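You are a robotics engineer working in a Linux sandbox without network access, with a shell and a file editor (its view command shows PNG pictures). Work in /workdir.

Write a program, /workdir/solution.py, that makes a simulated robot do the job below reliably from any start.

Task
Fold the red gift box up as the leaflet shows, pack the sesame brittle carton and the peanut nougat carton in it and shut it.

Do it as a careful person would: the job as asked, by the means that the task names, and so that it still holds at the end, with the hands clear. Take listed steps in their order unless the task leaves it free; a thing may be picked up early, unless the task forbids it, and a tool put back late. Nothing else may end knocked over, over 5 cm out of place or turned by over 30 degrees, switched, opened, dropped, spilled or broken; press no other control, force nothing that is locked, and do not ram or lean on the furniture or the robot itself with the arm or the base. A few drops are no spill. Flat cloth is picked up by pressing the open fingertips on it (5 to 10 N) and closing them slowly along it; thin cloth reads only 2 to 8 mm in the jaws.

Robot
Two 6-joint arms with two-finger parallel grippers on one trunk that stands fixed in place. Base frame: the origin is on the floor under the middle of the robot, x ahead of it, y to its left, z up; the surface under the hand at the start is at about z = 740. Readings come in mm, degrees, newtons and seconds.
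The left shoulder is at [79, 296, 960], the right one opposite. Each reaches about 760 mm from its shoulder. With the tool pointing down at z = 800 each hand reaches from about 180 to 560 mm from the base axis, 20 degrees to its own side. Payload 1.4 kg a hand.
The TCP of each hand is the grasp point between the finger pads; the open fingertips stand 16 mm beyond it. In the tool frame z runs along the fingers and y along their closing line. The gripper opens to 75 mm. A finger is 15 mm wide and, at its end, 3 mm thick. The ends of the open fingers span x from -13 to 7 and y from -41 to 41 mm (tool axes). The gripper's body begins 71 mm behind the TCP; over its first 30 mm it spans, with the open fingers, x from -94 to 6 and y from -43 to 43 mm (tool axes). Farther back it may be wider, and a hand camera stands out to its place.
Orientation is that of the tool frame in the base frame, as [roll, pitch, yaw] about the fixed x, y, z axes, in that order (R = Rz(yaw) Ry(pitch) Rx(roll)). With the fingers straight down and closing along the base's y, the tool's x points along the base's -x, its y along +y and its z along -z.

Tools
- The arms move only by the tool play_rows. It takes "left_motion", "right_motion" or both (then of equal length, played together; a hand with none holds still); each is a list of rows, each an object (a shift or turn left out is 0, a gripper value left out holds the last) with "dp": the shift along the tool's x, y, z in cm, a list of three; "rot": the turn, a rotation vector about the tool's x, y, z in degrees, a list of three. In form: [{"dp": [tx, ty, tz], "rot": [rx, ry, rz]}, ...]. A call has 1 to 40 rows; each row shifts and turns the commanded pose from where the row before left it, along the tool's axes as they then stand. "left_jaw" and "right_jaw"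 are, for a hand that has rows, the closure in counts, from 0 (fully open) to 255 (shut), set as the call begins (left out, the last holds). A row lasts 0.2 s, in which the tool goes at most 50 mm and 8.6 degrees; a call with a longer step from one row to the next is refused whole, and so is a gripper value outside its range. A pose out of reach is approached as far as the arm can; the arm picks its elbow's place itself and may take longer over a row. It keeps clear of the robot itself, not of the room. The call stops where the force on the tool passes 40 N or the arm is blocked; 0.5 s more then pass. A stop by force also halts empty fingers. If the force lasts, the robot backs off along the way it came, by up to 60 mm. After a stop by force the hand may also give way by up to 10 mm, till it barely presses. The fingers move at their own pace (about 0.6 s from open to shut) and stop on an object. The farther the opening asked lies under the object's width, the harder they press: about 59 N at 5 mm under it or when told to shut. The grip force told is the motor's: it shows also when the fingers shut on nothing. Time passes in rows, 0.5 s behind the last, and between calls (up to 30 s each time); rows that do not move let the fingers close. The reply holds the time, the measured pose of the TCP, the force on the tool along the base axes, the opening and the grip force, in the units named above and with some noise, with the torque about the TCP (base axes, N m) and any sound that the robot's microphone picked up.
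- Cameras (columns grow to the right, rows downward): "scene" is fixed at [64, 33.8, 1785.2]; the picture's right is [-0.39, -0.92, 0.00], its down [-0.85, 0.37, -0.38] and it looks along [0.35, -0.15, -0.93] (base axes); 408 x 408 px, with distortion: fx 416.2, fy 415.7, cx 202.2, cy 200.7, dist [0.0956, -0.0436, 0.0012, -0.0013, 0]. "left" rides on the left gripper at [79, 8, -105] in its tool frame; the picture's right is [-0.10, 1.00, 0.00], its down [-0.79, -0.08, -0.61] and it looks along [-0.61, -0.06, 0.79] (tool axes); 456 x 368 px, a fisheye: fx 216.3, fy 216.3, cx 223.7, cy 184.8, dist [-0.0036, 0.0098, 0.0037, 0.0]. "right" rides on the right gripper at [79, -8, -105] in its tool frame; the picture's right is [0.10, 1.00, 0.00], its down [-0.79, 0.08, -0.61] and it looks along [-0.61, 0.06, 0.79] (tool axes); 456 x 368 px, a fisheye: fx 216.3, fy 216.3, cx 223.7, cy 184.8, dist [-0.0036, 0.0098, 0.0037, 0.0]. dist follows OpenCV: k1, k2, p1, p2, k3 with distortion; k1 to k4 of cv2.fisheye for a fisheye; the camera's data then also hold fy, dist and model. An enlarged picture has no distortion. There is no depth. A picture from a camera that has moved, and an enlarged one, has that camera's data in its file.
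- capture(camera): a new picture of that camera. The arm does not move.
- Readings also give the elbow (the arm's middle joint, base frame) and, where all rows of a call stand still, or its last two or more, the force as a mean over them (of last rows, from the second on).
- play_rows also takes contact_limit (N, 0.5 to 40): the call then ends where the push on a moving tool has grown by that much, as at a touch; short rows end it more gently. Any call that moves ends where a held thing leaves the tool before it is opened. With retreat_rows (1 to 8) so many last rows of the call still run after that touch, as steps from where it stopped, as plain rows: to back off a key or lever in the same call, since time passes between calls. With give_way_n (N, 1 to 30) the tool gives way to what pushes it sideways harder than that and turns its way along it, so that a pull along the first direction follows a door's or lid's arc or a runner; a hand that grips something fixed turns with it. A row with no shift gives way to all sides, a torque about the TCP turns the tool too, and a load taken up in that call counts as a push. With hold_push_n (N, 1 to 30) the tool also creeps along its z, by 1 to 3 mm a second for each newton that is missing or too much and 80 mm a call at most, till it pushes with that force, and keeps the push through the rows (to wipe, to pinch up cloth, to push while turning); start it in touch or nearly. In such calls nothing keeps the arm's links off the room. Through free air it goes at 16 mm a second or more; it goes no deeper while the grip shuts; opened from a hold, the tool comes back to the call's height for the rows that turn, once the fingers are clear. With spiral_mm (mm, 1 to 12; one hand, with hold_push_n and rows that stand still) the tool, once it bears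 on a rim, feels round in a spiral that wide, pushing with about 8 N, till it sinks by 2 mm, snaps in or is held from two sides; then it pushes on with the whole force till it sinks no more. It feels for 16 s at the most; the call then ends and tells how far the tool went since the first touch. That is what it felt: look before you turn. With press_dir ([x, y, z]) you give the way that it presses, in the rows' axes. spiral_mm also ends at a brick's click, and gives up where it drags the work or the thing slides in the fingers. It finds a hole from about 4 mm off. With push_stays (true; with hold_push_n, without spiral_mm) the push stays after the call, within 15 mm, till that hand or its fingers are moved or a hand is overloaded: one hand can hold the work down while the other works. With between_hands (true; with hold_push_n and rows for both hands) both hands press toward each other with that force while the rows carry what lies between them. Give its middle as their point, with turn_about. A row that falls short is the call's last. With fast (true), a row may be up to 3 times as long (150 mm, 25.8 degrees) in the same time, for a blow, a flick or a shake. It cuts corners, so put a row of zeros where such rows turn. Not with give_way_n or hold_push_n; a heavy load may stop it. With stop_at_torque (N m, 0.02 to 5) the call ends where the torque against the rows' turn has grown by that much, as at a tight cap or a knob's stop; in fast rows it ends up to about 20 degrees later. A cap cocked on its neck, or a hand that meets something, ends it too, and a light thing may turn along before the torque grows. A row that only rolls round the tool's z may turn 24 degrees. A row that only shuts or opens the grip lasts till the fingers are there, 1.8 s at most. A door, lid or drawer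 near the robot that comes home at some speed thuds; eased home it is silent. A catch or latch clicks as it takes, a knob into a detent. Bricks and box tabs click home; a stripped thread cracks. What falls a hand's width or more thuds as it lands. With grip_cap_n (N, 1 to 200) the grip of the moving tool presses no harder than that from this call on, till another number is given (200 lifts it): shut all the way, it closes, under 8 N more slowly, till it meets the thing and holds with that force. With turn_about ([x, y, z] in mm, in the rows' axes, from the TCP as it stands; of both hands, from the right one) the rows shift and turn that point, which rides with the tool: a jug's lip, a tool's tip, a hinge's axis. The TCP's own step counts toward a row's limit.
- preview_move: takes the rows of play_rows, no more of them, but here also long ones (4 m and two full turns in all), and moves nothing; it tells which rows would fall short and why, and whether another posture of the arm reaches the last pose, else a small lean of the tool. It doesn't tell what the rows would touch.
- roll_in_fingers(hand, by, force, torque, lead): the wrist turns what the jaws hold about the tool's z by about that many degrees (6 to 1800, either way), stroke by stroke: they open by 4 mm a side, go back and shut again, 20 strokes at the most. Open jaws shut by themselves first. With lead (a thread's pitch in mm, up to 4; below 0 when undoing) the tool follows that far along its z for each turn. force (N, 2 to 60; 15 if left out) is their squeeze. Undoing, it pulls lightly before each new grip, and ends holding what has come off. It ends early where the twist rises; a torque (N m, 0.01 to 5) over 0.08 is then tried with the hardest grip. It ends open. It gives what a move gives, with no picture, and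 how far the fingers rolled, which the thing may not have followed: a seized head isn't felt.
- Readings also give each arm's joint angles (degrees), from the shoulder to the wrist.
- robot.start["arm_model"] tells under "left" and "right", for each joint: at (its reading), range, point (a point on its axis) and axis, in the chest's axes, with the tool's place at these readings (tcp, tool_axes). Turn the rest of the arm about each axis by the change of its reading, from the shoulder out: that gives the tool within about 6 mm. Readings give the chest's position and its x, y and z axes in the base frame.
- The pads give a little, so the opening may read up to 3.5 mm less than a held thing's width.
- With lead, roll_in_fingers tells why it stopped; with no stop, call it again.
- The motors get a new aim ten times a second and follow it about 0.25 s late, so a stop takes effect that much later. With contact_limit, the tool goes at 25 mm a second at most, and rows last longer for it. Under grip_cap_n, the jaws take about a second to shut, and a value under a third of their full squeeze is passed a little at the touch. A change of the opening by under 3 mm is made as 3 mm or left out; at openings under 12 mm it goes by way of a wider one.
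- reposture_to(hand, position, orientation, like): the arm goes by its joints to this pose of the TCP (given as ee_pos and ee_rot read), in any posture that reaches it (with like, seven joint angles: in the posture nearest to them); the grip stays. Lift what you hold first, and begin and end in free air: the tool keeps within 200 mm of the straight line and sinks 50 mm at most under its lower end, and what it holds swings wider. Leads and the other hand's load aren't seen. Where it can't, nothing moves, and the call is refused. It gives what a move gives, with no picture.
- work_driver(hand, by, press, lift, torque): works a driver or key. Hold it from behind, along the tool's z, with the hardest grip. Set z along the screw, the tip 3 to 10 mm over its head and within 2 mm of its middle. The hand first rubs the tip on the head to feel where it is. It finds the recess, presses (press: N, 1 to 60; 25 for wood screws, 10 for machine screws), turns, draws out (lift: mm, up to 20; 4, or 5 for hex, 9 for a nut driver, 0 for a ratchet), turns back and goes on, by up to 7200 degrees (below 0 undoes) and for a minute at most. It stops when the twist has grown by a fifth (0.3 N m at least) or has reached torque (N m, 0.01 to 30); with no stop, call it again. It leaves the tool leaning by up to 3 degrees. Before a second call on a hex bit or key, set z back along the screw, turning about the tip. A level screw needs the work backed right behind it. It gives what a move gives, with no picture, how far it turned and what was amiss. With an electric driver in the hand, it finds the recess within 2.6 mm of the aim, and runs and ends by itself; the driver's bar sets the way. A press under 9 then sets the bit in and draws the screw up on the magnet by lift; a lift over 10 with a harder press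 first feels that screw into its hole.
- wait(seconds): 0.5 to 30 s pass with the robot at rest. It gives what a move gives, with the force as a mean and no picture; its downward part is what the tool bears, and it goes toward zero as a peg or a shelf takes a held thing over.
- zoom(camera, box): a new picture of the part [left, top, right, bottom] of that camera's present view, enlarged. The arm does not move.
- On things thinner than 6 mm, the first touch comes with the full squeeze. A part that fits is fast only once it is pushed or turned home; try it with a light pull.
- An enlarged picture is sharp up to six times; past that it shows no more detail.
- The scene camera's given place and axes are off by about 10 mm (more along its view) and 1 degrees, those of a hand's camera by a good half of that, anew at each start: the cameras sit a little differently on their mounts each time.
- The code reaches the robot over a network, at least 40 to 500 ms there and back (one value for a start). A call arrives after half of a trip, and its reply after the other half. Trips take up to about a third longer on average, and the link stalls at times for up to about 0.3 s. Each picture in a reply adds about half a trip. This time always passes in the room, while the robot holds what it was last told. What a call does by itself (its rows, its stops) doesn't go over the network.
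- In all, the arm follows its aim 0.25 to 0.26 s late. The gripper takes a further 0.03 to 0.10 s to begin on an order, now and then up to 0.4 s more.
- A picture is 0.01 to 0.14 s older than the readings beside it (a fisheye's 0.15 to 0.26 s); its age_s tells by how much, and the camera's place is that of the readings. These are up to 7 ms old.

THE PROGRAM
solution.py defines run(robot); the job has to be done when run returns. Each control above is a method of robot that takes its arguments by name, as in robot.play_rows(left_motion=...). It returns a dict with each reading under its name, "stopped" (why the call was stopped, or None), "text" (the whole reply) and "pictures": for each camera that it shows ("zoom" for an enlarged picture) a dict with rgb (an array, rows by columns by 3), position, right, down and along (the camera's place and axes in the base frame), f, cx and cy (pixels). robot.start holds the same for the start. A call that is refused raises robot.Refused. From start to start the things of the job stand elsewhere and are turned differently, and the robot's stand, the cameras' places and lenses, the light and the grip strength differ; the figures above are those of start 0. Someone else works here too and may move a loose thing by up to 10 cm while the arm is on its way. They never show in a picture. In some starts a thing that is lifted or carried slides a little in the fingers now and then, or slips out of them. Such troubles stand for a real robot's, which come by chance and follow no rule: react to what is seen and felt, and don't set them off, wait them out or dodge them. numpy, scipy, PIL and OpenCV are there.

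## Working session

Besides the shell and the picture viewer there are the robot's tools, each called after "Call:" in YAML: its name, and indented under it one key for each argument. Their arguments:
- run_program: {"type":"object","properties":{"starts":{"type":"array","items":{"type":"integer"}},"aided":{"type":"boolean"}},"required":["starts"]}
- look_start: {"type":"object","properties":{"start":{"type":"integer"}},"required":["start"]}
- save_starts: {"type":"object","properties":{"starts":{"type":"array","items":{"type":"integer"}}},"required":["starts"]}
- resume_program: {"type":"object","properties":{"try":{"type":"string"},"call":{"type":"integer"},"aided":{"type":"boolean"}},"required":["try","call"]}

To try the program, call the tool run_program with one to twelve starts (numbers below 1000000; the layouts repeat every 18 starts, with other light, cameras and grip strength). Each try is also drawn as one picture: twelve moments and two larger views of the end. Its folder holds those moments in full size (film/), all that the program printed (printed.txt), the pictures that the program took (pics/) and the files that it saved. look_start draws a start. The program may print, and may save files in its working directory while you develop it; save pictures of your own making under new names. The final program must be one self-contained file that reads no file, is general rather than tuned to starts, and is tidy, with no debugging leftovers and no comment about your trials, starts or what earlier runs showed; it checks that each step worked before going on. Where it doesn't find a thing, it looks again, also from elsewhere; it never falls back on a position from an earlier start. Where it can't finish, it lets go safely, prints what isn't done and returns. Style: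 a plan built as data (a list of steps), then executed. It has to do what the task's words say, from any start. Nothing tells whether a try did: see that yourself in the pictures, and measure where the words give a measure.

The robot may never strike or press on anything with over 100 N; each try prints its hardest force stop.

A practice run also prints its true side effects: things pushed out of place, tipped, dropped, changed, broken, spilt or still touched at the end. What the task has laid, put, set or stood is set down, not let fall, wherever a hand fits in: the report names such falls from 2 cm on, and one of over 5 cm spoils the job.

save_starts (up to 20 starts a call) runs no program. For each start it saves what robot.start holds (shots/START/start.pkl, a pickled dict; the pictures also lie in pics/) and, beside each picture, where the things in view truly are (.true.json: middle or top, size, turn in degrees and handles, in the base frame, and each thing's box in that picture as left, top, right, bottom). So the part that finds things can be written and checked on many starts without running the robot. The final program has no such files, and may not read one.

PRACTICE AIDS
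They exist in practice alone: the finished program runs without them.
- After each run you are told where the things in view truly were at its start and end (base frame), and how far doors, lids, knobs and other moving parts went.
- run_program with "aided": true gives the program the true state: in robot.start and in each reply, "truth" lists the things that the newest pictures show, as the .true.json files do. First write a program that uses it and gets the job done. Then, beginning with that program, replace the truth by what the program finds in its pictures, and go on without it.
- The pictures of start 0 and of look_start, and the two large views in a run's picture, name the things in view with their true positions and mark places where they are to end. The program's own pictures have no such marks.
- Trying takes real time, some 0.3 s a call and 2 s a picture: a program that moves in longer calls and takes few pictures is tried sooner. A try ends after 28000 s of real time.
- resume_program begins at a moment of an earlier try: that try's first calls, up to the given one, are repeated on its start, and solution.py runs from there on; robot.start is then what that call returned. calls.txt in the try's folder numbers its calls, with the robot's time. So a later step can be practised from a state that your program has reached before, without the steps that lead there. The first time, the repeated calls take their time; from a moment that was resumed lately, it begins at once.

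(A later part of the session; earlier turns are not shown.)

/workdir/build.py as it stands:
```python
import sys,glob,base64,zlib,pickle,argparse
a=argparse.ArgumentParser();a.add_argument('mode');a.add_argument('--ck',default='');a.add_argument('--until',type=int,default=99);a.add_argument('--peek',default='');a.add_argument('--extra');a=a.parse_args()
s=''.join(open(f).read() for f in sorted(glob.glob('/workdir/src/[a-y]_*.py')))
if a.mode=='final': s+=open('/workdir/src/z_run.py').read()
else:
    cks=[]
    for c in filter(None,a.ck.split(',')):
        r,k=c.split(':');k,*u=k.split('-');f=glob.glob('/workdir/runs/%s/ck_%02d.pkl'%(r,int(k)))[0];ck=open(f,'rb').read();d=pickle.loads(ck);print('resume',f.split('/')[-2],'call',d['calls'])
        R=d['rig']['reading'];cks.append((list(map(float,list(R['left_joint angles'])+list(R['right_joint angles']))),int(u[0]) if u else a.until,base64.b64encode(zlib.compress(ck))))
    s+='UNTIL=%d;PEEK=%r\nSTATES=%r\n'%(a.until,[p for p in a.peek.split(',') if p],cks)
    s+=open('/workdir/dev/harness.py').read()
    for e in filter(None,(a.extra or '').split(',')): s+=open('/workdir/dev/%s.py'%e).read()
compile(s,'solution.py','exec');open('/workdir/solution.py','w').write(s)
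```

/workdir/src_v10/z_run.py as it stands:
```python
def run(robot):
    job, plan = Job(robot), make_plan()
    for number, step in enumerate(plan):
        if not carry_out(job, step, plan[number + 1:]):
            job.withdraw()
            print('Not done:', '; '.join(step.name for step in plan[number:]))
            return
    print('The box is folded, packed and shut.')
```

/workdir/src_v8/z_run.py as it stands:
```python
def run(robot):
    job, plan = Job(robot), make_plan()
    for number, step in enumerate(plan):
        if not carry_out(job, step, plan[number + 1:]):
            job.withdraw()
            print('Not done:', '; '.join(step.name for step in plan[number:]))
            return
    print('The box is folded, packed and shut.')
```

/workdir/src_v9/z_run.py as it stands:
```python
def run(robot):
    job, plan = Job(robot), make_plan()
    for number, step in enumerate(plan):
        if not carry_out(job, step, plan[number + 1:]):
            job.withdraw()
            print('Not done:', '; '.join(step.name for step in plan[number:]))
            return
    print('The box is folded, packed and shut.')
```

```bash
cd /workdir; python3 build.py final; cp solution.py final_v2.py; sed -n 1,460p solution.py
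```

```text
"""Folds the red gift box from its flat blank, packs the two cartons and shuts the lid.

Lengths are in mm and angles in degrees. The box frame has its origin in the middle of the box's floor,
on the table, with y toward the lid and z up.
"""
from collections import Counter, namedtuple
from functools import cached_property, partial
from itertools import combinations, product

import cv2
import numpy as np
from scipy.spatial.transform import Rotation

HANDS = ('left', 'right')
TABLE = 740.0
UP = np.array([0.0, 0.0, 1.0])


class Setback(Exception):
    """Something did not go as planned; the step may be tried again."""


def vec(*parts):
    return np.hstack(parts).astype(float)


def unit(v):
    return v / (np.linalg.norm(v, axis=-1, keepdims=True) + 1e-12)


def turn(axis, degrees):
    x, y, z = axis
    k = np.array([[0, -z, y], [z, 0, -x], [-y, x, 0]])
    a = np.radians(degrees)
    return np.eye(3) + np.sin(a) * k + (1 - np.cos(a)) * k @ k


def matrix(rotvec):
    return turn(unit(np.asarray(rotvec, float)), np.linalg.norm(rotvec))


def rotvec(rot):
    return np.degrees(Rotation.from_matrix(rot).as_rotvec())


def wrap(angle, period=360):
    return (angle + period / 2) % period - period / 2


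def cos(degrees):
    return np.cos(np.radians(degrees))


def sin(degrees):
    return np.sin(np.radians(degrees))


def tool(heading, lean_x=0.0, lean_y=0.0):
    """Fingers down with the camera toward heading, then the wrist leaned toward x and y."""
    return matrix([-lean_y, lean_x, 0]) @ turn(UP, heading) @ np.diag([1.0, -1.0, -1.0])


# ---------------------------------------------------------------- the blank

CARD = 1.6


def blank_panels():
    """name: (parent, point on its crease, axis of its crease, outline), on the flat blank."""
    def rect(x0, x1, y0, y1):
        return [(x0, y0), (x1, y0), (x1, y1), (x0, y1)]

    def mirrored(points, sx, sy=1):
        return [(sx * x, sy * y) for x, y in points]

    ear = [(76, 55.9), (121, 55.9), (124.9, 59.8), (124.9, 94), (100.4, 108.3), (76, 110)]
    wing = [(70, 113.2), (77, 114.2), (86, 118), (94.4, 124.2), (103, 133.2), (119.7, 157.5), (119.7, 194), (70, 211.8)]
    tuck = [(66, 216.4), (66, 247.5), (64.2, 255.6), (59.3, 262.8), (52.3, 267.6), (44, 269.3)]
    inner = [(141, -51.2), (197, -48.2), (197, 48.2), (141, 51.2)]
    panels = {'floor': (None, None, None, rect(-78, 78, -53.5, 53.5)),
              'front': ('floor', (0, -53.5), (-1, 0), rect(-76, 76, -111.8, -53.5)),
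              'back': ('floor', (0, 53.5), (1, 0), rect(-76, 76, 53.5, 111.6)),
              'lid': ('back', (0, 111.6), (1, 0), rect(-70.3, 70.3, 111.6, 216.4)),
              'tuck': ('lid', (0, 216.4), (1, 0), tuck + mirrored(tuck[::-1], -1))}
    for side, s in (('left', -1), ('right', 1)):
        axis = (0, -s)
        panels[side + ' outer'] = ('floor', (s * 78, 0), axis, mirrored(rect(78, 136.2, -54.3, 54.3), s))
        panels[side + ' top'] = (side + ' outer', (s * 136.2, 0), axis, mirrored(rect(136.2, 141, -51.3, 51.3), s))
        panels[side + ' inner'] = (side + ' top', (s * 141, 0), axis, mirrored(inner, s))
        panels[side + ' front ear'] = ('front', (s * 76, 0), axis, mirrored(ear, s, -1))
        panels[side + ' back ear'] = ('back', (s * 76, 0), axis, mirrored(ear, s))
        panels[side + ' wing'] = ('lid', (s * 70, 0), axis, mirrored(wing, s))
    return panels


def anticlockwise(points):
    p = np.array(points, float)
    q = np.roll(p, -1, 0)
    return p if (p[:, 0] * q[:, 1] - p[:, 1] * q[:, 0]).sum() > 0 else p[::-1]


def within(outline, points):
    """Which points lie within a convex outline that runs anticlockwise."""
    side = np.roll(outline, -1, 0) - outline
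    out = np.c_[side[:, 1], -side[:, 0]]
    return (points @ out.T - (outline * out).sum(1)).max(1) <= 0


PANELS = blank_panels()
NAMES = list(PANELS)
FOLDS = NAMES[1:]
FOLD_RANGES = np.array([{'lid': (-70, 100), 'ear': (-35, 110), 'outer': (-12, 94), 'top': (-8, 96)}.get(fold.split()[-1], (-12, 110))
                        for fold in FOLDS])
OUTLINES = [anticlockwise(PANELS[name][3]) for name in NAMES]


def carried_by():
    """1 where the panel (row) moves with the fold (column)."""
    table = np.zeros((len(NAMES), len(FOLDS)))
    for row, name in enumerate(NAMES):
        while name != 'floor':
            table[row, FOLDS.index(name)] = 1
            name = PANELS[name][0]
    return table


def edge_samples(gap=4.0):
    """Rows of panel number, place and direction along all straight edges of the blank."""
    rows = []
    for i, outline in enumerate(OUTLINES):
        for a, b in zip(outline, np.roll(outline, -1, 0)):
            length, d = np.linalg.norm(b - a), unit(b - a)
            count = max(1, int((length - 3) / gap))
            for u in (np.arange(count) + 0.5) / count:
                p = a + d * (1.5 + u * (length - 3))
                notch = NAMES[i] == 'front' and p[1] < -111 and abs(p[0]) < 13
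                tab = abs(p[0]) > 196 and 16 < abs(p[1]) < 41
                if not notch and not tab:
                    rows.append((i, *p, *d))
    return np.array(rows)


def ring(corners, gap=16.0):
    """An outline with points at most gap apart, so that it bends with a lens."""
    return np.vstack([np.linspace(a, b, int(np.linalg.norm(b - a) / gap) + 1, endpoint=False)
                      for a, b in zip(corners, np.roll(corners, -1, 0))])


CARRIED = carried_by()
EDGES = edge_samples()
RINGS = [ring(outline) for outline in OUTLINES]


class Shape:
    """The blank in the box frame with its creases at the given angles."""

    def __init__(self, angles):
        self.rot, self.shift, self.pivot, self.axis = [np.eye(3)], [np.zeros(3)], [], []
        for name, angle in zip(FOLDS, angles):
            parent, at, axis, _ = PANELS[name]
            rot, shift = self.rot[NAMES.index(parent)], self.shift[NAMES.index(parent)]
            at, axis = vec(at, CARD / 2), vec(axis, 0)
            fold = turn(axis, angle)
            self.rot.append(rot @ fold)
            self.shift.append(shift + rot @ (at - fold @ at))
            self.pivot.append(shift + rot @ at)
            self.axis.append(rot @ axis)
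        self.rot, self.shift, self.pivot, self.axis = map(np.array, (self.rot, self.shift, self.pivot, self.axis))

    def place(self, name, point):
        """Where a point of the flat blank has got to with its panel."""
        i = NAMES.index(name)
        return self.rot[i] @ vec(point) + self.shift[i]

    def normal(self, name):
        """The way that a panel's inner face looks."""
        return self.rot[NAMES.index(name)][:, 2]

    def rings(self):
        return [points @ rot[:, :2].T + shift + rot[:, 2] * CARD / 2
                for points, rot, shift in zip(RINGS, self.rot, self.shift)]

    def first_hit(self, origin, rays):
        """How far along each ray the nearest panel is (inf for none)."""
        best = np.full(len(rays), np.inf)
        for outline, rot, shift in zip(OUTLINES, self.rot, self.shift):
            o, d = (origin - shift) @ rot, rays @ rot
            far = (CARD / 2 - o[2]) / np.where(np.abs(d[:, 2]) < 1e-9, 1e-9, d[:, 2])
            best = np.where(within(outline, o[:2] + far[:, None] * d[:, :2]) & (far > 0) & (far < best), far, best)
        return best


# ---------------------------------------------------------------- pictures

class View:
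    """A picture with its lens and the camera's place and axes (right, down, along)."""

    def __init__(self, picture):
        self.rgb = picture['rgb']
        self.place = np.array(picture['position'], float)
        self.rot = matrix(rotvec(np.array([picture['right'], picture['down'], picture['along']], float).T))
        self.focal = np.array([picture['f'], picture.get('fy', picture['f'])])
        self.centre = np.array([picture['cx'], picture['cy']])
        self.fisheye = picture.get('model') == 'fisheye'
        self.dist = picture.get('dist')
        r, g, b = cv2.GaussianBlur(self.rgb.astype('f4'), (0, 0), 0.6).transpose(2, 0, 1)
        self.red = (r - np.maximum(g, b)) / (r + g + 12) - np.maximum(0, (g - b) / (r + 12) - 0.12)
        self.red_step = r - 1.17 * g
        dark = (np.maximum(r, np.maximum(g, b)) < 0.5 * np.percentile(r, 85)) & (self.red < 0.14)
        self.dark = cv2.dilate(cv2.morphologyEx(dark.astype('u1'), cv2.MORPH_OPEN, np.ones((3, 3))), np.ones((5, 5)))

    @cached_property
    def colours(self):
        """Which pixels show the table, the box, each carton, other coloured things, glare and the sheen round it."""
        rgb = cv2.GaussianBlur(self.rgb.astype('f4'), (0, 0), 0.7) + 1
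        r, g, b = rgb.transpose(2, 0, 1)
        wood = (g > 0.72 * r) & (g < 1.06 * r) & (b > 0.55 * g) & (b < 0.92 * g) & (r > 70)
        r, g, b = (rgb / (np.median(rgb[wood], 0) if wood.any() else 150)).transpose(2, 0, 1)
        top, low = np.maximum(r, np.maximum(g, b)), np.minimum(r, np.minimum(g, b))
        green, blue = g - np.maximum(r, b) > 0.1 * top, (b > 1.7 * g) & (b - g > 0.25)
        purple = (r - g > 0.05 * top) & (b - r > 0.2 * top)
        white = cv2.erode(((r > 1.05) & (g > 1.2) & (b > 1.35)).astype('u1'), np.ones((5, 5)))
        return {'table': (top - low < 0.11 * top) & (top > 0.5) & (top < 1.25),
                'box': self.red > 0.18,
                'sesame brittle': (np.minimum(r, g) - b > 0.24 * top) & (np.abs(r - g) < 0.2 * top) & (top > 0.35),
                'peanut nougat': (g - r > 0.23 * top) & (b > 1.08 * g) & (b < 1.6 * g) & (b - r > 0.22),
                'other': (green | blue | purple) & (top > 0.35),
                'glare': top > 1.15,
                'sheen': cv2.distanceTransform(1 - white, cv2.DIST_L2, 3) < 22}

    def evidence(self, thing):
        """1 where a pixel speaks for the thing, -1 where it speaks against it, 0 where the thing may be hidden."""
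        colours = self.colours
        if thing == 'box':
            rest = -1.0 * (~(colours['sesame brittle'] | colours['peanut nougat']) & (self.dark == 0))
        else:
            against = colours['table'] & ~colours['sheen'] | colours['box'] | colours['other']
            rest = np.where(against, -1, 0.4 * colours['glare'])
        return np.where(colours[thing], 1, rest).astype('f4')

    def inside(self, rings):
        """Which pixels are within the pictures of these outlines."""
        mask = np.zeros(self.rgb.shape[:2], 'u1')
        if rings:
            pixels = np.round(self.project(np.vstack(rings)) * 8).astype('i4')
            for outline in np.split(pixels, np.cumsum([len(points) for points in rings])[:-1]):
                cv2.fillPoly(mask, [outline], 1, shift=3)
        return mask.view(bool)

    def on_level(self, pixels, height):
        """The points of a level plane that these pixels show."""
        rays = self.rays(pixels)
        return self.place + rays * (height - self.place[2]) / np.minimum(rays[..., 2:], -0.05)

    def lens(self, x):
        """Pixels of points given in the camera's own axes."""
        k = self.dist
        if self.fisheye:
            r = np.hypot(x[..., 0], x[..., 1]) + 1e-9
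            t = np.arctan2(r, x[..., 2])
            u = x[..., :2] * (t * np.polyval([k[3], k[2], k[1], k[0], 1], np.minimum(t, 1.4) ** 2) / r)[..., None]
        else:
            u = x[..., :2] / np.maximum(x[..., 2:], 1e-3)
        return u * self.focal + self.centre

    def project(self, points):
        return self.lens((points - self.place) @ self.rot)

    def rays(self, pixels):
        want = (np.asarray(pixels, float) - self.centre) / self.focal
        u = want.copy()
        for _ in range(5):
            if self.fisheye:
                t = np.linalg.norm(u, axis=-1, keepdims=True) + 1e-9
                x = np.concatenate([u / t * np.sin(t), np.cos(t)], -1)
            else:
                x = np.concatenate([u, np.ones_like(u[..., :1])], -1)
            u = u + want - (self.lens(x) - self.centre) / self.focal
        return unit(x) @ self.rot.T

    def shows(self, pixels):
        height, width = self.rgb.shape[:2]
        framed = (pixels > 3).all(-1) & (pixels < [width - 4, height - 4]).all(-1)
        return framed & (np.linalg.norm(pixels - self.centre, axis=-1) < 228)


def sample(image, pixels):
    flat = pixels.reshape(-1, pixels.shape[-2], 2).astype('f4')
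    values = cv2.remap(image, flat[..., 0], flat[..., 1], cv2.INTER_LINEAR, borderMode=cv2.BORDER_REPLICATE)
    return values.reshape(pixels.shape[:-1] + image.shape[2:])


def outline_points(view, shape):
    """Points of the blank's edges that show against the background: place, panel, pixel and outward normal."""
    panel = EDGES[:, 0].astype(int)
    rot, shift = shape.rot[panel], shape.shift[panel]
    from_inside = np.einsum('ni,ni->n', view.place - shift, rot[:, :, 2]) > CARD / 2
    points = np.einsum('nij,nj->ni', rot, np.c_[EDGES[:, 1:3], from_inside * CARD]) + shift
    pixels = view.project(points)
    along = view.project(points + np.einsum('nij,nj->ni', rot[:, :, :2], EDGES[:, 3:5])) - pixels
    normals = unit(np.c_[-along[:, 1], along[:, 0]]) * np.where(from_inside, 1, -1)[:, None]
    keep = np.flatnonzero(view.shows(pixels) & ((points - view.place) @ view.rot[:, 2] > 5))
    for off in (1.5, 4, -2.5):
        if len(keep):
            hit = np.isfinite(shape.first_hit(view.place, view.rays(pixels[keep] + off * normals[keep])))
            keep = keep[hit == (off < 0)]
    if len(keep):
        keep = keep[sample(view.dark, pixels[keep]) == 0]
    weight = np.minimum(1, np.linalg.norm(along[keep], axis=1) * 4 / 3)
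    return points[keep], panel[keep], pixels[keep], normals[keep], weight


def find_edges(view, pixels, normals, reach):
    """How far along each normal, within its reach, the picture goes from red to not red (nan where it does not)."""
    span = np.ceil(reach.max()) + 3
    steps = np.arange(-span, span + 0.1, 0.5)
    at = pixels[:, None] + steps[None, :, None] * normals[:, None]
    red, level = np.clip(sample(view.red, at), 0.1, 0.3), sample(view.red_step, at)
    offs, at = steps[6:-6], at[:, 6:-6]
    fall = (level[:, 5:-7] - level[:, 7:-5]) / np.maximum(level[:, 1:-11], 8)
    good = red[:, :-12] + red[:, 2:-10] - red[:, 10:-2] - red[:, 12:] > 0.22
    good &= view.shows(at) & (sample(view.dark, at) == 0) & (np.abs(offs) <= reach[:, None])
    best = np.argmax(np.where(good, np.minimum(fall, 0.5) - 0.4 * np.abs(offs) / (reach[:, None] + 4), -9), 1)
    rows = np.arange(len(best))
    near = np.clip(best[:, None] + np.arange(-3, 4), 0, len(offs) - 1)
    weight = np.clip(fall[rows[:, None], near], 0, None) ** 2 + 1e-9
    return np.where(good[rows, best], (weight * offs[near]).sum(1) / weight.sum(1), np.nan)


def finger_end(view, outward):
    """The pixel of the dark finger's very end in an enlarged picture; outward is the way that it points."""
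    level = cv2.GaussianBlur(view.rgb[..., 0].astype('f4'), (0, 0), 1.0)
    dark = level < 0.6 * np.percentile(level, 3) + 0.4 * np.percentile(level, 45)
    count, labels, stats, _ = cv2.connectedComponentsWithStats(dark.astype('u1'))
    rooted = [i for i in range(1, count) if (labels[-1] == i).any() and not (labels[0] == i).any()]
    if not rooted:
        return None
    pixels = np.argwhere(labels == max(rooted, key=lambda i: stats[i, cv2.CC_STAT_AREA]))[:, ::-1]
    ahead = pixels @ outward
    end = pixels[ahead > ahead.max() - view.focal[0] / 120]
    end = end.mean(0) + (ahead.max() - (end @ outward).mean()) * outward
    radius = view.focal[0] / 12
    filled = (np.linalg.norm(pixels - end, axis=1) < radius).sum() / (np.pi * radius ** 2)
    return end if 0.12 < filled < 0.24 else None


# ---------------------------------------------------------------- the arms

TIP = np.array([1.0, 0.0, 16.0])                            # end of the shut fingers, in the tool frame
STIFFNESS = np.radians([80, 80, 80, 10, 10, 10]) * 1000     # N mm for each degree that a joint trails
STICTION = np.array([0.28, 0.85, 0.45, 0.52, 0.57, 0.42])   # degrees by which a moving joint trails
BACKLASH = np.array([0.18, 0.05, 0.03, 0.08, 0.06, 0.04])
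SAG = np.array([0.0, 0.054, 0.138, 0.2, 0.6, 0.0]) / 1000   # degrees unseen by the motor, for each N mm
FINGER_BACK = ring(np.array([(6.5, -62), (6.5, 16), (-4, 16), (-14, 2), (-30, -18), (-48, -34), (-65, -43), (-90, -50)]), 2)
FINGER_THICKNESS = np.interp(-FINGER_BACK[:, 1], [-16, 0, 15, 35, 55, 70], [3, 5.5, 8, 15, 23, 24])
HOUSING = np.array([(85, 0, -121, 22), *product([-44], [0], (-110, -150, -190), [20]),     # balls: x, y, z and radius
                    *product((-88, -44, 1), (-37, 0, 37), (-68, -95), [0])])
TRUNK_FRONT, TRUNK_HEIGHTS = 157, (790, 858)                # the part of the robot that stands out toward the table
# What a start changes: joint offsets, shift and tilt of the arm's base, shift and tilt of the camera.
ARM_ERROR = vec(np.zeros(9), -0.15, -0.9, np.zeros(7))
ARM_SPREAD = vec(1, 1, 1, 4, 1.5, 2.5, [15] * 3, 0.3, 0.3, 0.1, [8] * 3, [0.6] * 3)


def fingers(opening, sides=(-1, 1)):
    """Points all round the fingers, in the tool frame."""
    return np.vstack([np.c_[FINGER_BACK[:, 0], side * (opening / 2 + thick), FINGER_BACK[:, 1]]
                      for side in sides for thick in (0 * FINGER_THICKNESS, FINGER_THICKNESS)])


class Arm:
    """One arm's kinematics, as its motors read them and as they truly are."""
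    JOINTS = [0, 1, 3, 4, 5, 6]

    def __init__(self, model, chest, axes):
        axes = np.array(axes, float).T
        self.zero = np.array(model['at'])[self.JOINTS]
        self.range = np.array(model['range'])[self.JOINTS] + [1.0, -1.0]
        self.points = np.array(model['point'])[self.JOINTS] @ axes.T + chest
        self.axes = unit(np.array(model['axis'])[self.JOINTS] @ axes.T)
        self.tcp = axes @ model['tcp'] + chest
        self.tcp_rot = matrix(rotvec(axes @ np.array(model['tool_axes']).T))
        self.error = ARM_ERROR.copy()

    @property
    def limits(self):
        """The readings at which the joints are within their range, both as read and in truth."""
        return self.range - np.c_[np.minimum(self.error[:6], 0), np.maximum(self.error[:6], 0)]

    def chain(self, q):
        """The tool's place and axes, and a point and the axis of each joint."""
        rot, shift, points, axes = np.eye(3), np.zeros(3), [], []
        for axis, point, angle in zip(self.axes, self.points, q - self.zero):
            points.append(rot @ point + shift)
            axes.append(rot @ axis)
            step = turn(axis, angle)
            rot, shift = rot @ step, shift + rot @ (point - step @ point)
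        return rot @ self.tcp + shift, rot @ self.tcp_rot, np.array(points), np.array(axes)

    def sag(self, q):
        p, rot, points, axes = self.chain(q)
        masses = [((points[1] + points[2]) / 2, 1.3, 2), ((points[2] + points[3]) / 2, 1.0, 3), (points[4], 0.45, 4),
                  (points[5], 0.4, 5), (p + rot @ vec(-22, 0, -111), 0.85, 6)]
        torque = np.zeros(6)
        for centre, mass, joints in masses:
            torque[:joints] -= 9.81 * mass * np.cross(axes[:joints], centre - points[:joints])[:, 2]
        return SAG * torque

    def base(self):
        rot = matrix(self.error[9:12])
        return rot, self.points[0] - rot @ self.points[0] + self.error[6:9]

    def true_chain(self, q, lead=0.0):
        """Like chain, but in truth, for readings q of joints that last moved the way of lead."""
        p, rot, points, axes = self.chain(q + self.error[:6] + self.sag(q) - BACKLASH * lead)
        tilt, shift = self.base()
        return tilt @ p + shift, tilt @ rot, points @ tilt.T + shift, axes @ tilt.T

    def solve(self, p, rot, point, q):
        """The readings, searched from q, at which a point of the tool truly is at p and the tool has these axes.

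        Also returns whether the pose is reached; at a joint's limit the axes may be a little off.
        """
        tilt, shift = self.base()
        p, rot, bias = tilt.T @ (p - shift), tilt.T @ rot, self.error[:6] + self.sag(q)
        low, high = self.limits.T
        for lever in [200] * 25 + [15] * 10:
            at, now, points, axes = self.chain(q + bias)
            at = at + now @ point
            miss = vec(p - at, lever * np.radians(rotvec(rot @ now.T)))
            jac = np.vstack([np.cross(axes, at - points).T, lever * axes.T])
            free = np.ones(6, bool)
            for _ in range(2):
                step = np.linalg.solve((jac * free).T @ (jac * free) + lever / 8 * np.eye(6), (jac * free).T @ miss)
                free &= np.where(step > 0, q < high, q > low)
            q = np.clip(q + np.degrees(step * min(1, 0.4 / (np.abs(step).max() + 1e-9))), low, high)
            if np.abs(miss).max() < 0.05:
                break
        reached = np.linalg.norm(miss[:3]) < 2 and np.degrees(np.linalg.norm(miss[3:]) / lever) < 12
        return np.clip(q + bias - self.error[:6] - self.sag(q), low, high), reached

    def ease(self, q, opening):
        """How far a posture keeps from the joints' limits, a straight elbow and the trunk; below 0 it is too near."""
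        p, rot, _, _ = self.chain(q)
        balls = np.vstack([HOUSING, np.pad(fingers(opening), ((0, 0), (0, 1)))])
        x, _, z = (p + balls[:, :3] @ rot.T).T
        outside = np.c_[x - TRUNK_FRONT, np.maximum(TRUNK_HEIGHTS[0] - z, z - TRUNK_HEIGHTS[1])]
        gap = (np.linalg.norm(np.maximum(outside, 0), axis=1) - balls[:, 3]).min()
        return min(np.minimum(q - self.limits[:, 0], self.limits[:, 1] - q).min() - 4, (q[2] - 35) / 2, (gap - 18) / 2)


# ---------------------------------------------------------------- what the pictures have shown so far

class Belief:
    """A Kalman filter over the errors of the arms and cameras, the box's place and the angle of each crease."""
    ARM = {'left': slice(0, 18), 'right': slice(18, 36)}
    BOX, ANGLES, BLANK = slice(36, 39), slice(39, None), slice(36, None)

    def __init__(self, arms):
        self.arms = arms
        self.mean = vec(ARM_ERROR, ARM_ERROR, np.zeros(3 + len(FOLDS)))
```

```bash
cd /workdir; grep -nE "again|20 " runs/097_start6063/printed.txt | head; grep -nE "again" runs/097_start6018/printed.txt | head; cat src/y_plan.py src/z_run.py
```

```text
1:OK step 20 t=1132 real=1087 again 20
1:OK step 20 t=1240 real=1161 again 20
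# ---------------------------------------------------------------- the plan

Step = namedtuple('Step', 'name action place creases check needs', defaults=[None])
# Where the box is to stand, at least inset from the table's front edge; its shape there, where the fingers come low,
# and where the body of a leaning hand hangs over the table.
Place = namedtuple('Place', 'x yaw inset slack shape hand_room overhang', defaults=[()])
ROUND_THE_BOX = [(-170, 170, -125, 112)]
ASKEW = Place(370, -128, 100, 17, folded(), [(-60, 10, -135, -100), (110, 145, 150, 200)])
FOR_LIFTING = Place(394, -90, 62, 14, folded(), [(0, 230, 100, 230)])
FOR_BACK_WALL = FOR_LIFTING._replace(shape=folded(back=60, lid=-10))
FOR_FRONT_WALL = Place(396, -90, 62, 14, folded(back=88), [(0, 100, -135, -100)])
FOR_EARS = Place(364, -90, 62, 13, folded(back=88, front=88), ROUND_THE_BOX)
FOR_BACK_EAR = {'right': FOR_EARS._replace(overhang=[(150, 245, 125, 195)]),
                'left': FOR_EARS._replace(overhang=[(-245, -150, 125, 195)])}
FOR_SIDE_WALLS = FOR_EARS._replace(x=368, slack=20, hand_room=[(-245, 245, -60, 40)])
FOR_LID = Place(364, -90, 62, 14, folded(back=88, front=88, outer=88), ROUND_THE_BOX)
ROUGHLY = FOR_LID._replace(x=368, slack=20)
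FOR_SHUTTING = FOR_LID._replace(x=358, slack=32)
TRIES = 7


def bent(*limits):
    """A check that each of these creases, given with its least angle, is bent at least so far."""
    return lambda job: all(job.angle(fold) >= least for fold, least in limits)


def make_plan():
    """The steps in their order: name, action, the box's place, the creases moved, the check, and a step that must still hold."""
    plan = [Step('find the blank and the cartons', Job.survey, None, [], lambda job: len(job.cartons) == len(CARTONS)),
            Step('learn how the arms stand', Job.calibrate, ASKEW, [], lambda job: job.arms_known),
            Step('lift a wing', Job.lift_wing, ASKEW, ['right wing'], bent(('right wing', 7))),
            Step('lift the front wall', Job.lift_front_wall, ASKEW, ['front'], bent(('front', 18))),
            Step('lift the back wall', Job.raise_back_wall, FOR_LIFTING, ['back', 'lid', 'right wing'], bent(('back', 40))),
            Step('raise the back wall', Job.raise_back_wall, FOR_BACK_WALL, ['back', 'lid', 'right wing'], bent(('back', 83))),
            Step('raise the front wall', Job.raise_front_wall, FOR_FRONT_WALL, ['front'], bent(('front', 78)))]
    plan += [Step(f'fold the {side} {wall} ear in', partial(Job.fold_ear, hand=side, wall=wall), place,
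                  [f'{side} {wall} ear', wall], bent((f'{side} {wall} ear', 72)))
             for side in ('right', 'left') for wall, place in (('back', FOR_BACK_EAR[side]), ('front', FOR_EARS))]
    plan += [Step(f'raise the {side} side wall', partial(Job.raise_side_wall, side=side), FOR_SIDE_WALLS,
                  [side + ' outer', 'front'], bent((side + ' outer', 30))) for side in ('right', 'left')]
    plan += [Step(f'roll the {side} inner wall in', partial(Job.lock_side_wall, side=side), ROUGHLY,
                  [f'{side} {part}' for part in ('outer', 'top', 'inner', 'wing')], partial(Job.locked, side=side))
             for side in ('left', 'right')]
    lid = ['lid', 'tuck', 'left wing', 'right wing']
    plan += [Step(f'pack the {name} carton', partial(Job.pack, name=name), ROUGHLY, lid, lambda job, name=name: name in job.packed)
             for name in CARTONS]
    plan += [Step('fold the wings', Job.fold_wings, FOR_LID, lid, bent(('left wing', 42), ('right wing', 42))),
             Step('fold the tuck', Job.fold_tuck, FOR_LID, lid, bent(('tuck', 60))),
             Step('lead the wings into the box', Job.enter_wings, FOR_LID, lid,
                  bent(('lid', 28), ('left wing', 75), ('right wing', 75)))]
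    return plan + [Step('shut the lid', Job.shut_lid, FOR_SHUTTING, lid, bent(('lid', 84)), needs=plan[-1])]


def carry_out(job, step, later):
    """Does a step till its check is met, and returns whether it is; later are the steps that follow."""
    sure = True
    for tries_left in range(TRIES, -1, -1):
        try:
            if job.table and not sure:
                job.find_box()
            sure = False
            if step.check(job) or not tries_left or step.needs and not carry_out(job, step.needs, later):
                break
            job.loose = step.creases
            if step.place:
                job.arrange([each.place for each in [step] + later])
            expected = step.action(job)
            job.watch()
            job.look(drift=4, expect=expected)
            sure = step.check(job)
        except Exception as trouble:        # whatever it was, the hands let go before anything else is tried
            print(f'{step.name}: {trouble!r}')
            job.withdraw()
    return step.check(job)


def run(robot):
    job, plan = Job(robot), make_plan()
    for number, step in enumerate(plan):
        if not carry_out(job, step, plan[number + 1:]):
            job.withdraw()
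            print('Not done:', '; '.join(step.name for step in plan[number:]))
            return
    print('The box is folded, packed and shut.')
```

Call:
run_program:
  starts: [7010,7011,7013,7015,7016,7002,7004,7005,7006,7008,7012,7017]

```text
start 7010: the program ran to its end; ended at 1081 s after 597 calls; force stops 0; side effects: none; picture: runs/098_start7010/film.png
truly, at the start (base frame, mm): red gift box middle [258.0, -35.0, 741.0], turned -94.0 degrees; sesame brittle carton middle [262.0, 158.0, 751.0], turned -119.0 degrees; red gift box inside top [262.0, -35.0, 742.0], turned -94.0 degrees; peanut nougat carton middle [420.0, 107.0, 749.0], turned -178.0 degrees; red gift box left inner wall middle [270.0, 134.0, 741.0], turned to -0.0 degrees (shut 90.0, open 0.0); red gift box left wall top middle [268.0, 104.0, 741.0], turned to -0.0 degrees (shut 90.0, open 0.0); red gift box back wall middle [340.0, -41.0, 741.0], turned to -0.0 degrees (shut 90.0, open 0.0); green round plug middle [392.0, 318.0, 746.0], turned -90.0 degrees; red gift box right outer wall middle [250.0, -142.0, 741.0], turned to -0.0 degrees (shut 90.0, open 0.0); red gift box front wall middle [176.0, -29.0, 741.0], turned to 0.0 degrees (shut 90.0, open 0.0); red gift box right back ear middle [331.0, -140.0, 741.0], turned to 0.0 degrees (shut 90.0, open 0.0); red gift box left back ear middle [346.0, 58.0, 741.0], turned to 0.0 degrees (shut 90.0, open 0.0); red gift box left outer wall middle [266.0, 72.0, 741.0], turned to -0.0 degrees (shut 90.0, open 0.0); red gift box right wall top middle [248.0, -173.0, 741.0], turned to -0.0 degrees (shut 90.0, open 0.0); red gift box right front ear middle [170.0, -128.0, 741.0], turned to -0.0 degrees (shut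 90.0, open 0.0); green lead middle [272.0, 340.0, 742.0]
truly, at the end (base frame, mm): red gift box middle [356.0, -1.0, 741.0], turned -86.0 degrees; red gift box left wall top middle [351.0, 75.0, 799.0], turned to 88.2 degrees (shut 90.0, open 0.0); red gift box right wall top middle [362.0, -77.0, 799.0], turned to 88.3 degrees (shut 90.0, open 0.0); red gift box left outer wall middle [350.0, 77.0, 770.0], turned to 89.5 degrees (shut 90.0, open 0.0); red gift box right lid wing middle [361.0, -72.0, 775.0], turned to 89.0 degrees (shut 90.0, open 0.0); red gift box right outer wall middle [362.0, -80.0, 770.0], turned to 89.5 degrees (shut 90.0, open 0.0); red gift box left inner wall middle [351.0, 72.0, 771.0], turned to 91.1 degrees (shut 90.0, open 0.0); red gift box right inner wall middle [362.0, -74.0, 771.0], turned to 91.0 degrees (shut 90.0, open 0.0); red gift box right back ear middle [392.0, -75.0, 768.0], turned to 89.5 degrees (shut 90.0, open 0.0); red gift box lid middle [356.0, -1.0, 797.0], turned to 90.9 degrees (shut 90.0, open 0.0); red gift box front wall middle [303.0, -5.0, 770.0], turned to 89.1 degrees (shut 90.0, open 0.0); red gift box tuck flap middle [305.0, -5.0, 769.0], turned to 88.6 degrees (shut 90.0, open 0.0); red gift box back wall middle [409.0, 3.0, 770.0], turned to 91.3 degrees (shut 90.0, open 0.0); green round plug middle [392.0, 318.0, 746.0], turned -90.0 degrees; green lead middle [272.0, 340.0, 742.0]; green flat plug middle [391.0, 362.0, 745.0], turned -90.0 degrees
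truly, parts that move: red gift box left inner wall turns from 90 (shut) to 0 (open) degrees: -0 at the start, -0.1 to 106.6 on the way, 91.1 at the end; red gift box left wall top turns from 90 (shut) to 0 (open) degrees: -0 at the start, -0.6 to 103.9 on the way, 88.2 at the end; red gift box back wall turns from 90 (shut) to 0 (open) degrees: -0 at the start, -0.3 to 91.3 on the way, 91.3 at the end; red gift box right outer wall turns from 90 (shut) to 0 (open) degrees: -0 at the start, -2 to 90.5 on the way, 89.5 at the end; red gift box front wall turns from 90 (shut) to 0 (open) degrees: 0 at the start, 0 to 144.2 on the way, 89.1 at the end; red gift box right back ear turns from 90 (shut) to 0 (open) degrees: 0 at the start, -44.4 to 166.1 on the way, 89.5 at the end; red gift box left back ear turns from 90 (shut) to 0 (open) degrees: 0 at the start, -44.4 to 160.9 on the way, 89.5 at the end; red gift box left outer wall turns from 90 (shut) to 0 (open) degrees: -0 at the start, -1 to 90.5 on the way, 89.5 at the end
learn how the arms stand: Setback('the right hand cannot reach [469.  96. 850. 234. -11. -14.]')
The box is folded, packed and shut.

start 7011: the program ran to its end; ended at 1243 s after 549 calls; force stops 0; side effects: none; picture: runs/098_start7011/film.png
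truly, at the start (base frame, mm): red gift box middle [355.0, -129.0, 741.0], turned -98.0 degrees; sesame brittle carton middle [377.0, 206.0, 749.0], turned 6.0 degrees; red gift box inside top [359.0, -130.0, 742.0], turned -98.0 degrees; peanut nougat carton middle [438.0, 36.0, 751.0], turned 150.0 degrees; red gift box front wall middle [274.0, -117.0, 741.0], turned to -0.0 degrees (shut 90.0, open 0.0); red gift box right front ear middle [261.0, -216.0, 741.0], turned to -0.0 degrees (shut 90.0, open 0.0); red gift box right outer wall middle [340.0, -235.0, 741.0], turned to -0.0 degrees (shut 90.0, open 0.0); red gift box right wall top middle [336.0, -266.0, 741.0], turned to -0.0 degrees (shut 90.0, open 0.0); purple lead middle [372.0, 400.0, 742.0]; red gift box right inner wall middle [331.0, -297.0, 741.0], turned to -0.0 degrees (shut 90.0, open 0.0); red gift box right back ear middle [421.0, -239.0, 741.0], turned to 0.0 degrees (shut 90.0, open 0.0); red gift box left front ear middle [289.0, -19.0, 741.0], turned to -0.0 degrees (shut 90.0, open 0.0); red gift box back wall middle [437.0, -141.0, 741.0], turned to 0.0 degrees (shut 90.0, open 0.0); red gift box left outer wall middle [371.0, -23.0, 741.0], turned to -0.0 degrees (shut 90.0, open 0.0); green lead middle [372.0, 290.0, 742.0]; red gift box left wall top middle [375.0, 8.0, 741.0], turned to -0.0 degrees (shut 90.0, open 0.0)
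truly, at the end (base frame, mm): red gift box middle [357.0, -6.0, 741.0], turned -93.0 degrees; red gift box right wall top middle [353.0, -82.0, 799.0], turned to 88.1 degrees (shut 90.0, open 0.0); red gift box left wall top middle [362.0, 70.0, 799.0], turned to 87.5 degrees (shut 90.0, open 0.0); red gift box right lid wing middle [352.0, -76.0, 775.0], turned to 89.0 degrees (shut 90.0, open 0.0); red gift box right outer wall middle [353.0, -85.0, 770.0], turned to 89.5 degrees (shut 90.0, open 0.0); red gift box right inner wall middle [353.0, -79.0, 771.0], turned to 91.1 degrees (shut 90.0, open 0.0); red gift box left outer wall middle [362.0, 72.0, 770.0], turned to 89.5 degrees (shut 90.0, open 0.0); red gift box left inner wall middle [361.0, 67.0, 771.0], turned to 91.7 degrees (shut 90.0, open 0.0); red gift box right back ear middle [382.0, -84.0, 768.0], turned to 89.5 degrees (shut 90.0, open 0.0); red gift box lid middle [357.0, -6.0, 797.0], turned to 90.9 degrees (shut 90.0, open 0.0); red gift box front wall middle [303.0, -3.0, 770.0], turned to 89.1 degrees (shut 90.0, open 0.0); green lead middle [372.0, 290.0, 742.0]; red gift box back wall middle [410.0, -9.0, 770.0], turned to 91.3 degrees (shut 90.0, open 0.0); green round plug middle [492.0, 268.0, 746.0], turned -90.0 degrees; green flat plug middle [491.0, 312.0, 745.0], turned -90.0 degrees; purple lead middle [372.0, 400.0, 742.0]
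truly, parts that move: red gift box front wall turns from 90 (shut) to 0 (open) degrees: -0 at the start, -0 to 145.8 on the way, 89.1 at the end; red gift box right front ear turns from 90 (shut) to 0 (open) degrees: -0 at the start, -9.7 to 160.1 on the way, 89.5 at the end; red gift box right outer wall turns from 90 (shut) to 0 (open) degrees: -0 at the start, -2.2 to 90.5 on the way, 89.5 at the end; red gift box right wall top turns from 90 (shut) to 0 (open) degrees: -0 at the start, -0.3 to 103.5 on the way, 88.1 at the end; red gift box right inner wall turns from 90 (shut) to 0 (open) degrees: -0 at the start, -0 to 109.9 on the way, 91.1 at the end; red gift box right back ear turns from 90 (shut) to 0 (open) degrees: 0 at the start, -44.5 to 166 on the way, 89.5 at the end; red gift box left front ear turns from 90 (shut) to 0 (open) degrees: -0 at the start, -9.7 to 162.5 on the way, 89.5 at the end; red gift box back wall turns from 90 (shut) to 0 (open) degrees: 0 at the start, -0.5 to 92 on the way, 91.3 at the end
The box is folded, packed and shut.

start 7013: the program ran to its end; ended at 1175 s after 566 calls; force stops 0; side effects: none; picture: runs/098_start7013/film.png
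truly, at the start (base frame, mm): red gift box middle [559.0, -168.0, 741.0], turned 150.0 degrees; sesame brittle carton middle [372.0, 223.0, 749.0], turned 133.0 degrees; red gift box inside top [557.0, -172.0, 742.0], turned 150.0 degrees; peanut nougat carton middle [377.0, -1.0, 749.0], turned 29.0 degrees; red gift box right lid wing middle [396.0, -264.0, 741.0], turned to 0.0 degrees (shut 90.0, open 0.0); red gift box right back ear middle [433.0, -188.0, 741.0], turned to 0.0 degrees (shut 90.0, open 0.0); red gift box right inner wall middle [413.0, -82.0, 741.0], turned to 0.0 degrees (shut 90.0, open 0.0); red gift box right wall top middle [440.0, -98.0, 741.0], turned to 0.0 degrees (shut 90.0, open 0.0); red gift box right outer wall middle [467.0, -114.0, 741.0], turned to -0.0 degrees (shut 90.0, open 0.0); red gift box lid middle [476.0, -310.0, 741.0], turned to -0.0 degrees (shut 90.0, open 0.0); red gift box back wall middle [517.0, -239.0, 741.0], turned to -0.0 degrees (shut 90.0, open 0.0); red gift box tuck flap middle [437.0, -377.0, 741.0], turned to -0.0 degrees (shut 90.0, open 0.0); green lead middle [422.0, 340.0, 742.0]; red gift box right front ear middle [515.0, -48.0, 741.0], turned to -0.0 degrees (shut 90.0, open 0.0); red gift box left lid wing middle [554.0, -357.0, 741.0], turned to 0.0 degrees (shut 90.0, open 0.0); green round plug middle [542.0, 318.0, 746.0], turned -90.0 degrees
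truly, at the end (base frame, mm): red gift box middle [354.0, -3.0, 741.0], turned -92.0 degrees; red gift box right wall top middle [351.0, -79.0, 799.0], turned to 88.0 degrees (shut 90.0, open 0.0); red gift box left wall top middle [357.0, 73.0, 799.0], turned to 87.6 degrees (shut 90.0, open 0.0); red gift box right lid wing middle [351.0, -74.0, 775.0], turned to 89.0 degrees (shut 90.0, open 0.0); red gift box right outer wall middle [351.0, -82.0, 770.0], turned to 89.5 degrees (shut 90.0, open 0.0); red gift box right inner wall middle [351.0, -77.0, 771.0], turned to 91.3 degrees (shut 90.0, open 0.0); red gift box left outer wall middle [357.0, 75.0, 770.0], turned to 89.5 degrees (shut 90.0, open 0.0); red gift box left inner wall middle [356.0, 70.0, 771.0], turned to 91.7 degrees (shut 90.0, open 0.0); red gift box right back ear middle [380.0, -80.0, 768.0], turned to 89.5 degrees (shut 90.0, open 0.0); red gift box lid middle [354.0, -3.0, 797.0], turned to 91.0 degrees (shut 90.0, open 0.0); red gift box front wall middle [300.0, -1.0, 770.0], turned to 89.1 degrees (shut 90.0, open 0.0); red gift box back wall middle [407.0, -5.0, 770.0], turned to 91.3 degrees (shut 90.0, open 0.0); green lead middle [422.0, 340.0, 742.0]; green round plug middle [542.0, 318.0, 746.0], turned -90.0 degrees; green flat plug middle [541.0, 362.0, 745.0], turned -90.0 degrees; purple lead middle [422.0, 450.0, 742.0]
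truly, parts that move: red gift box right lid wing turns from 90 (shut) to 0 (open) degrees: 0 at the start, 0 to 106 on the way, 89 at the end; red gift box right back ear turns from 90 (shut) to 0 (open) degrees: 0 at the start, -47.5 to 164.7 on the way, 89.5 at the end; red gift box right inner wall turns from 90 (shut) to 0 (open) degrees: 0 at the start, 0 to 110.6 on the way, 91.3 at the end; red gift box right wall top turns from 90 (shut) to 0 (open) degrees: 0 at the start, -0.2 to 103.2 on the way, 88 at the end; red gift box right outer wall turns from 90 (shut) to 0 (open) degrees: -0 at the start, -2.6 to 90.5 on the way, 89.5 at the end; red gift box lid turns from 90 (shut) to 0 (open) degrees: -0 at the start, -58.1 to 91 on the way, 91 at the end; red gift box back wall turns from 90 (shut) to 0 (open) degrees: -0 at the start, -0.1 to 91.9 on the way, 91.3 at the end; red gift box tuck flap turns from 90 (shut) to 0 (open) degrees: -0 at the start, -0 to 137.3 on the way, 88.6 at the end
The box is folded, packed and shut.

start 7015: the program ran to its end; ended at 1036 s after 559 calls; force stops 0; side effects: none; picture: runs/098_start7015/film.png
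truly, at the start (base frame, mm): red gift box middle [319.0, -81.0, 741.0], turned -74.0 degrees; sesame brittle carton middle [369.0, 101.0, 750.0], turned 148.0 degrees; red gift box inside top [323.0, -80.0, 742.0], turned -74.0 degrees; peanut nougat carton middle [555.0, 172.0, 749.0], turned 89.0 degrees; red gift box front wall middle [240.0, -104.0, 741.0], turned to -0.0 degrees (shut 90.0, open 0.0); red gift box right outer wall middle [349.0, -185.0, 741.0], turned to -0.0 degrees (shut 90.0, open 0.0); red gift box right front ear middle [269.0, -199.0, 741.0], turned to -0.0 degrees (shut 90.0, open 0.0); red gift box back wall middle [398.0, -59.0, 741.0], turned to 0.0 degrees (shut 90.0, open 0.0); red gift box right wall top middle [357.0, -215.0, 741.0], turned to -0.0 degrees (shut 90.0, open 0.0); red gift box right back ear middle [424.0, -155.0, 741.0], turned to 0.0 degrees (shut 90.0, open 0.0); red gift box right inner wall middle [366.0, -244.0, 741.0], turned to -0.0 degrees (shut 90.0, open 0.0); purple lead middle [322.0, 450.0, 742.0]; red gift box left outer wall middle [289.0, 22.0, 741.0], turned to -0.0 degrees (shut 90.0, open 0.0); red gift box left front ear middle [214.0, -8.0, 741.0], turned to -0.0 degrees (shut 90.0, open 0.0); red gift box left back ear middle [369.0, 36.0, 741.0], turned to 0.0 degrees (shut 90.0, open 0.0); red gift box left wall top middle [280.0, 52.0, 741.0], turned to -0.0 degrees (shut 90.0, open 0.0)
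truly, at the end (base frame, mm): red gift box middle [363.0, -14.0, 741.0], turned -90.0 degrees; red gift box left wall top middle [362.0, 63.0, 799.0], turned to 88.2 degrees (shut 90.0, open 0.0); red gift box right wall top middle [363.0, -90.0, 799.0], turned to 88.2 degrees (shut 90.0, open 0.0); red gift box left outer wall middle [362.0, 65.0, 770.0], turned to 89.5 degrees (shut 90.0, open 0.0); red gift box right outer wall middle [363.0, -92.0, 770.0], turned to 89.5 degrees (shut 90.0, open 0.0); red gift box left inner wall middle [362.0, 60.0, 771.0], turned to 91.1 degrees (shut 90.0, open 0.0); red gift box right inner wall middle [363.0, -87.0, 771.0], turned to 91.1 degrees (shut 90.0, open 0.0); red gift box right back ear middle [392.0, -90.0, 768.0], turned to 89.5 degrees (shut 90.0, open 0.0); red gift box lid middle [362.0, -14.0, 797.0], turned to 90.9 degrees (shut 90.0, open 0.0); red gift box front wall middle [309.0, -14.0, 770.0], turned to 89.1 degrees (shut 90.0, open 0.0); red gift box back wall middle [415.0, -14.0, 770.0], turned to 91.3 degrees (shut 90.0, open 0.0); green lead middle [322.0, 340.0, 742.0]; green round plug middle [442.0, 318.0, 746.0], turned -90.0 degrees; green flat plug middle [441.0, 362.0, 745.0], turned -90.0 degrees; purple lead middle [322.0, 450.0, 742.0]; purple round plug middle [442.0, 428.0, 746.0], turned -90.0 degrees
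truly, parts that move: red gift box front wall turns from 90 (shut) to 0 (open) degrees: -0 at the start, -0 to 144.5 on the way, 89.1 at the end; red gift box right outer wall turns from 90 (shut) to 0 (open) degrees: -0 at the start, -2.5 to 90.5 on the way, 89.5 at the end; red gift box right front ear turns from 90 (shut) to 0 (open) degrees: -0 at the start, -7.1 to 161.6 on the way, 89.5 at the end; red gift box back wall turns from 90 (shut) to 0 (open) degrees: 0 at the start, -0.1 to 92.1 on the way, 91.3 at the end; red gift box right wall top turns from 90 (shut) to 0 (open) degrees: -0 at the start, -0.3 to 103.6 on the way, 88.2 at the end; red gift box right back ear turns from 90 (shut) to 0 (open) degrees: 0 at the start, -38.7 to 165.9 on the way, 89.5 at the end; red gift box right inner wall turns from 90 (shut) to 0 (open) degrees: -0 at the start, -0 to 110.7 on the way, 91.1 at the end; red gift box left outer wall turns from 90 (shut) to 0 (open) degrees: -0 at the start, -1.8 to 90.5 on the way, 89.5 at the end
The box is folded, packed and shut.

start 7016: the program ran to its end; ended at 1002 s after 544 calls; force stops 0; side effects: none; picture: runs/098_start7016/film.png
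truly, at the start (base frame, mm): red gift box middle [423.0, 9.0, 741.0], turned -83.0 degrees; sesame brittle carton middle [407.0, 272.0, 749.0], turned 161.0 degrees; red gift box inside top [427.0, 9.0, 742.0], turned -83.0 degrees; peanut nougat carton middle [515.0, 231.0, 749.0], turned -90.0 degrees; red gift box right front ear middle [355.0, -100.0, 741.0], turned to -0.0 degrees (shut 90.0, open 0.0); red gift box front wall middle [342.0, -1.0, 741.0], turned to 0.0 degrees (shut 90.0, open 0.0); red gift box right outer wall middle [436.0, -98.0, 741.0], turned to -0.0 degrees (shut 90.0, open 0.0); red gift box right wall top middle [440.0, -129.0, 741.0], turned to 0.0 degrees (shut 90.0, open 0.0); red gift box right inner wall middle [444.0, -159.0, 741.0], turned to 0.0 degrees (shut 90.0, open 0.0); red gift box left front ear middle [331.0, 98.0, 741.0], turned to -0.0 degrees (shut 90.0, open 0.0); red gift box right back ear middle [516.0, -80.0, 741.0], turned to 0.0 degrees (shut 90.0, open 0.0); red gift box back wall middle [505.0, 19.0, 741.0], turned to -0.0 degrees (shut 90.0, open 0.0); red gift box left outer wall middle [410.0, 116.0, 741.0], turned to -0.0 degrees (shut 90.0, open 0.0); red gift box left inner wall middle [403.0, 177.0, 741.0], turned to 0.0 degrees (shut 90.0, open 0.0); red gift box left wall top middle [406.0, 147.0, 741.0], turned to 0.0 degrees (shut 90.0, open 0.0); red gift box left back ear middle [491.0, 117.0, 741.0], turned to 0.0 degrees (shut 90.0, open 0.0)
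truly, at the end (base frame, mm): red gift box middle [343.0, -1.0, 741.0], turned -90.0 degrees; red gift box right wall top middle [343.0, -77.0, 799.0], turned to 88.0 degrees (shut 90.0, open 0.0); red gift box left wall top middle [343.0, 76.0, 799.0], turned to 88.1 degrees (shut 90.0, open 0.0); red gift box right lid wing middle [341.0, -71.0, 776.0], turned to 88.9 degrees (shut 90.0, open 0.0); red gift box right outer wall middle [343.0, -79.0, 770.0], turned to 89.5 degrees (shut 90.0, open 0.0); red gift box right inner wall middle [343.0, -74.0, 771.0], turned to 91.3 degrees (shut 90.0, open 0.0); red gift box left outer wall middle [343.0, 78.0, 770.0], turned to 89.5 degrees (shut 90.0, open 0.0); red gift box right back ear middle [372.0, -77.0, 768.0], turned to 89.5 degrees (shut 90.0, open 0.0); red gift box lid middle [343.0, -1.0, 798.0], turned to 89.7 degrees (shut 90.0, open 0.0); red gift box front wall middle [289.0, 0.0, 770.0], turned to 89.1 degrees (shut 90.0, open 0.0); red gift box back wall middle [396.0, -1.0, 770.0], turned to 91.3 degrees (shut 90.0, open 0.0); green lead middle [422.0, 440.0, 742.0]; ticket rest middle [435.0, -440.0, 749.0], turned -90.0 degrees; green round plug middle [542.0, 418.0, 746.0], turned -90.0 degrees; green flat plug middle [541.0, 462.0, 745.0], turned -90.0 degrees; catch cup middle [385.0, -549.0, 757.0], turned -82.0 degrees
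truly, parts that move: red gift box right front ear turns from 90 (shut) to 0 (open) degrees: -0 at the start, -9.1 to 163 on the way, 89.5 at the end; red gift box front wall turns from 90 (shut) to 0 (open) degrees: 0 at the start, 0 to 145.5 on the way, 89.1 at the end; red gift box right outer wall turns from 90 (shut) to 0 (open) degrees: -0 at the start, -2.2 to 90.5 on the way, 89.5 at the end; red gift box right wall top turns from 90 (shut) to 0 (open) degrees: 0 at the start, -0.2 to 103.7 on the way, 88 at the end; red gift box right inner wall turns from 90 (shut) to 0 (open) degrees: 0 at the start, 0 to 105.2 on the way, 91.3 at the end; red gift box left front ear turns from 90 (shut) to 0 (open) degrees: -0 at the start, -9.1 to 160.4 on the way, 89.5 at the end; red gift box right back ear turns from 90 (shut) to 0 (open) degrees: 0 at the start, -46.1 to 163.9 on the way, 89.5 at the end; red gift box back wall turns from 90 (shut) to 0 (open) degrees: -0 at the start, -0.3 to 91.3 on the way, 91.3 at the end
The box is folded, packed and shut.

start 7002: the program ran to its end; ended at 1191 s after 533 calls; force stops 0; side effects: none; picture: runs/098_start7002/film.png
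truly, at the start (base frame, mm): red gift box middle [400.0, -45.0, 741.0], turned -127.0 degrees; sesame brittle carton middle [547.0, 163.0, 749.0], turned -32.0 degrees; red gift box inside top [404.0, -48.0, 742.0], turned -127.0 degrees; peanut nougat carton middle [327.0, 317.0, 749.0], turned -29.0 degrees; price ticket middle [386.0, -440.0, 768.0], turned -90.0 degrees; ticket rest middle [385.0, -440.0, 749.0], turned -90.0 degrees; catch cup middle [335.0, -549.0, 757.0], turned -82.0 degrees; red gift box left front ear middle [395.0, 83.0, 741.0], turned to -0.0 degrees (shut 90.0, open 0.0); wheel housing middle [465.0, -540.0, 783.0], turned -96.0 degrees; green lead middle [372.0, 440.0, 742.0]; red gift box front wall middle [335.0, 4.0, 741.0], turned to 0.0 degrees (shut 90.0, open 0.0); red gift box left inner wall middle [502.0, 90.0, 741.0], turned to 0.0 degrees (shut 90.0, open 0.0); red gift box left wall top middle [483.0, 66.0, 741.0], turned to 0.0 degrees (shut 90.0, open 0.0); green round plug middle [492.0, 418.0, 746.0], turned -90.0 degrees; red gift box left outer wall middle [465.0, 41.0, 741.0], turned to -0.0 degrees (shut 90.0, open 0.0); green flat plug middle [491.0, 462.0, 745.0], turned -90.0 degrees
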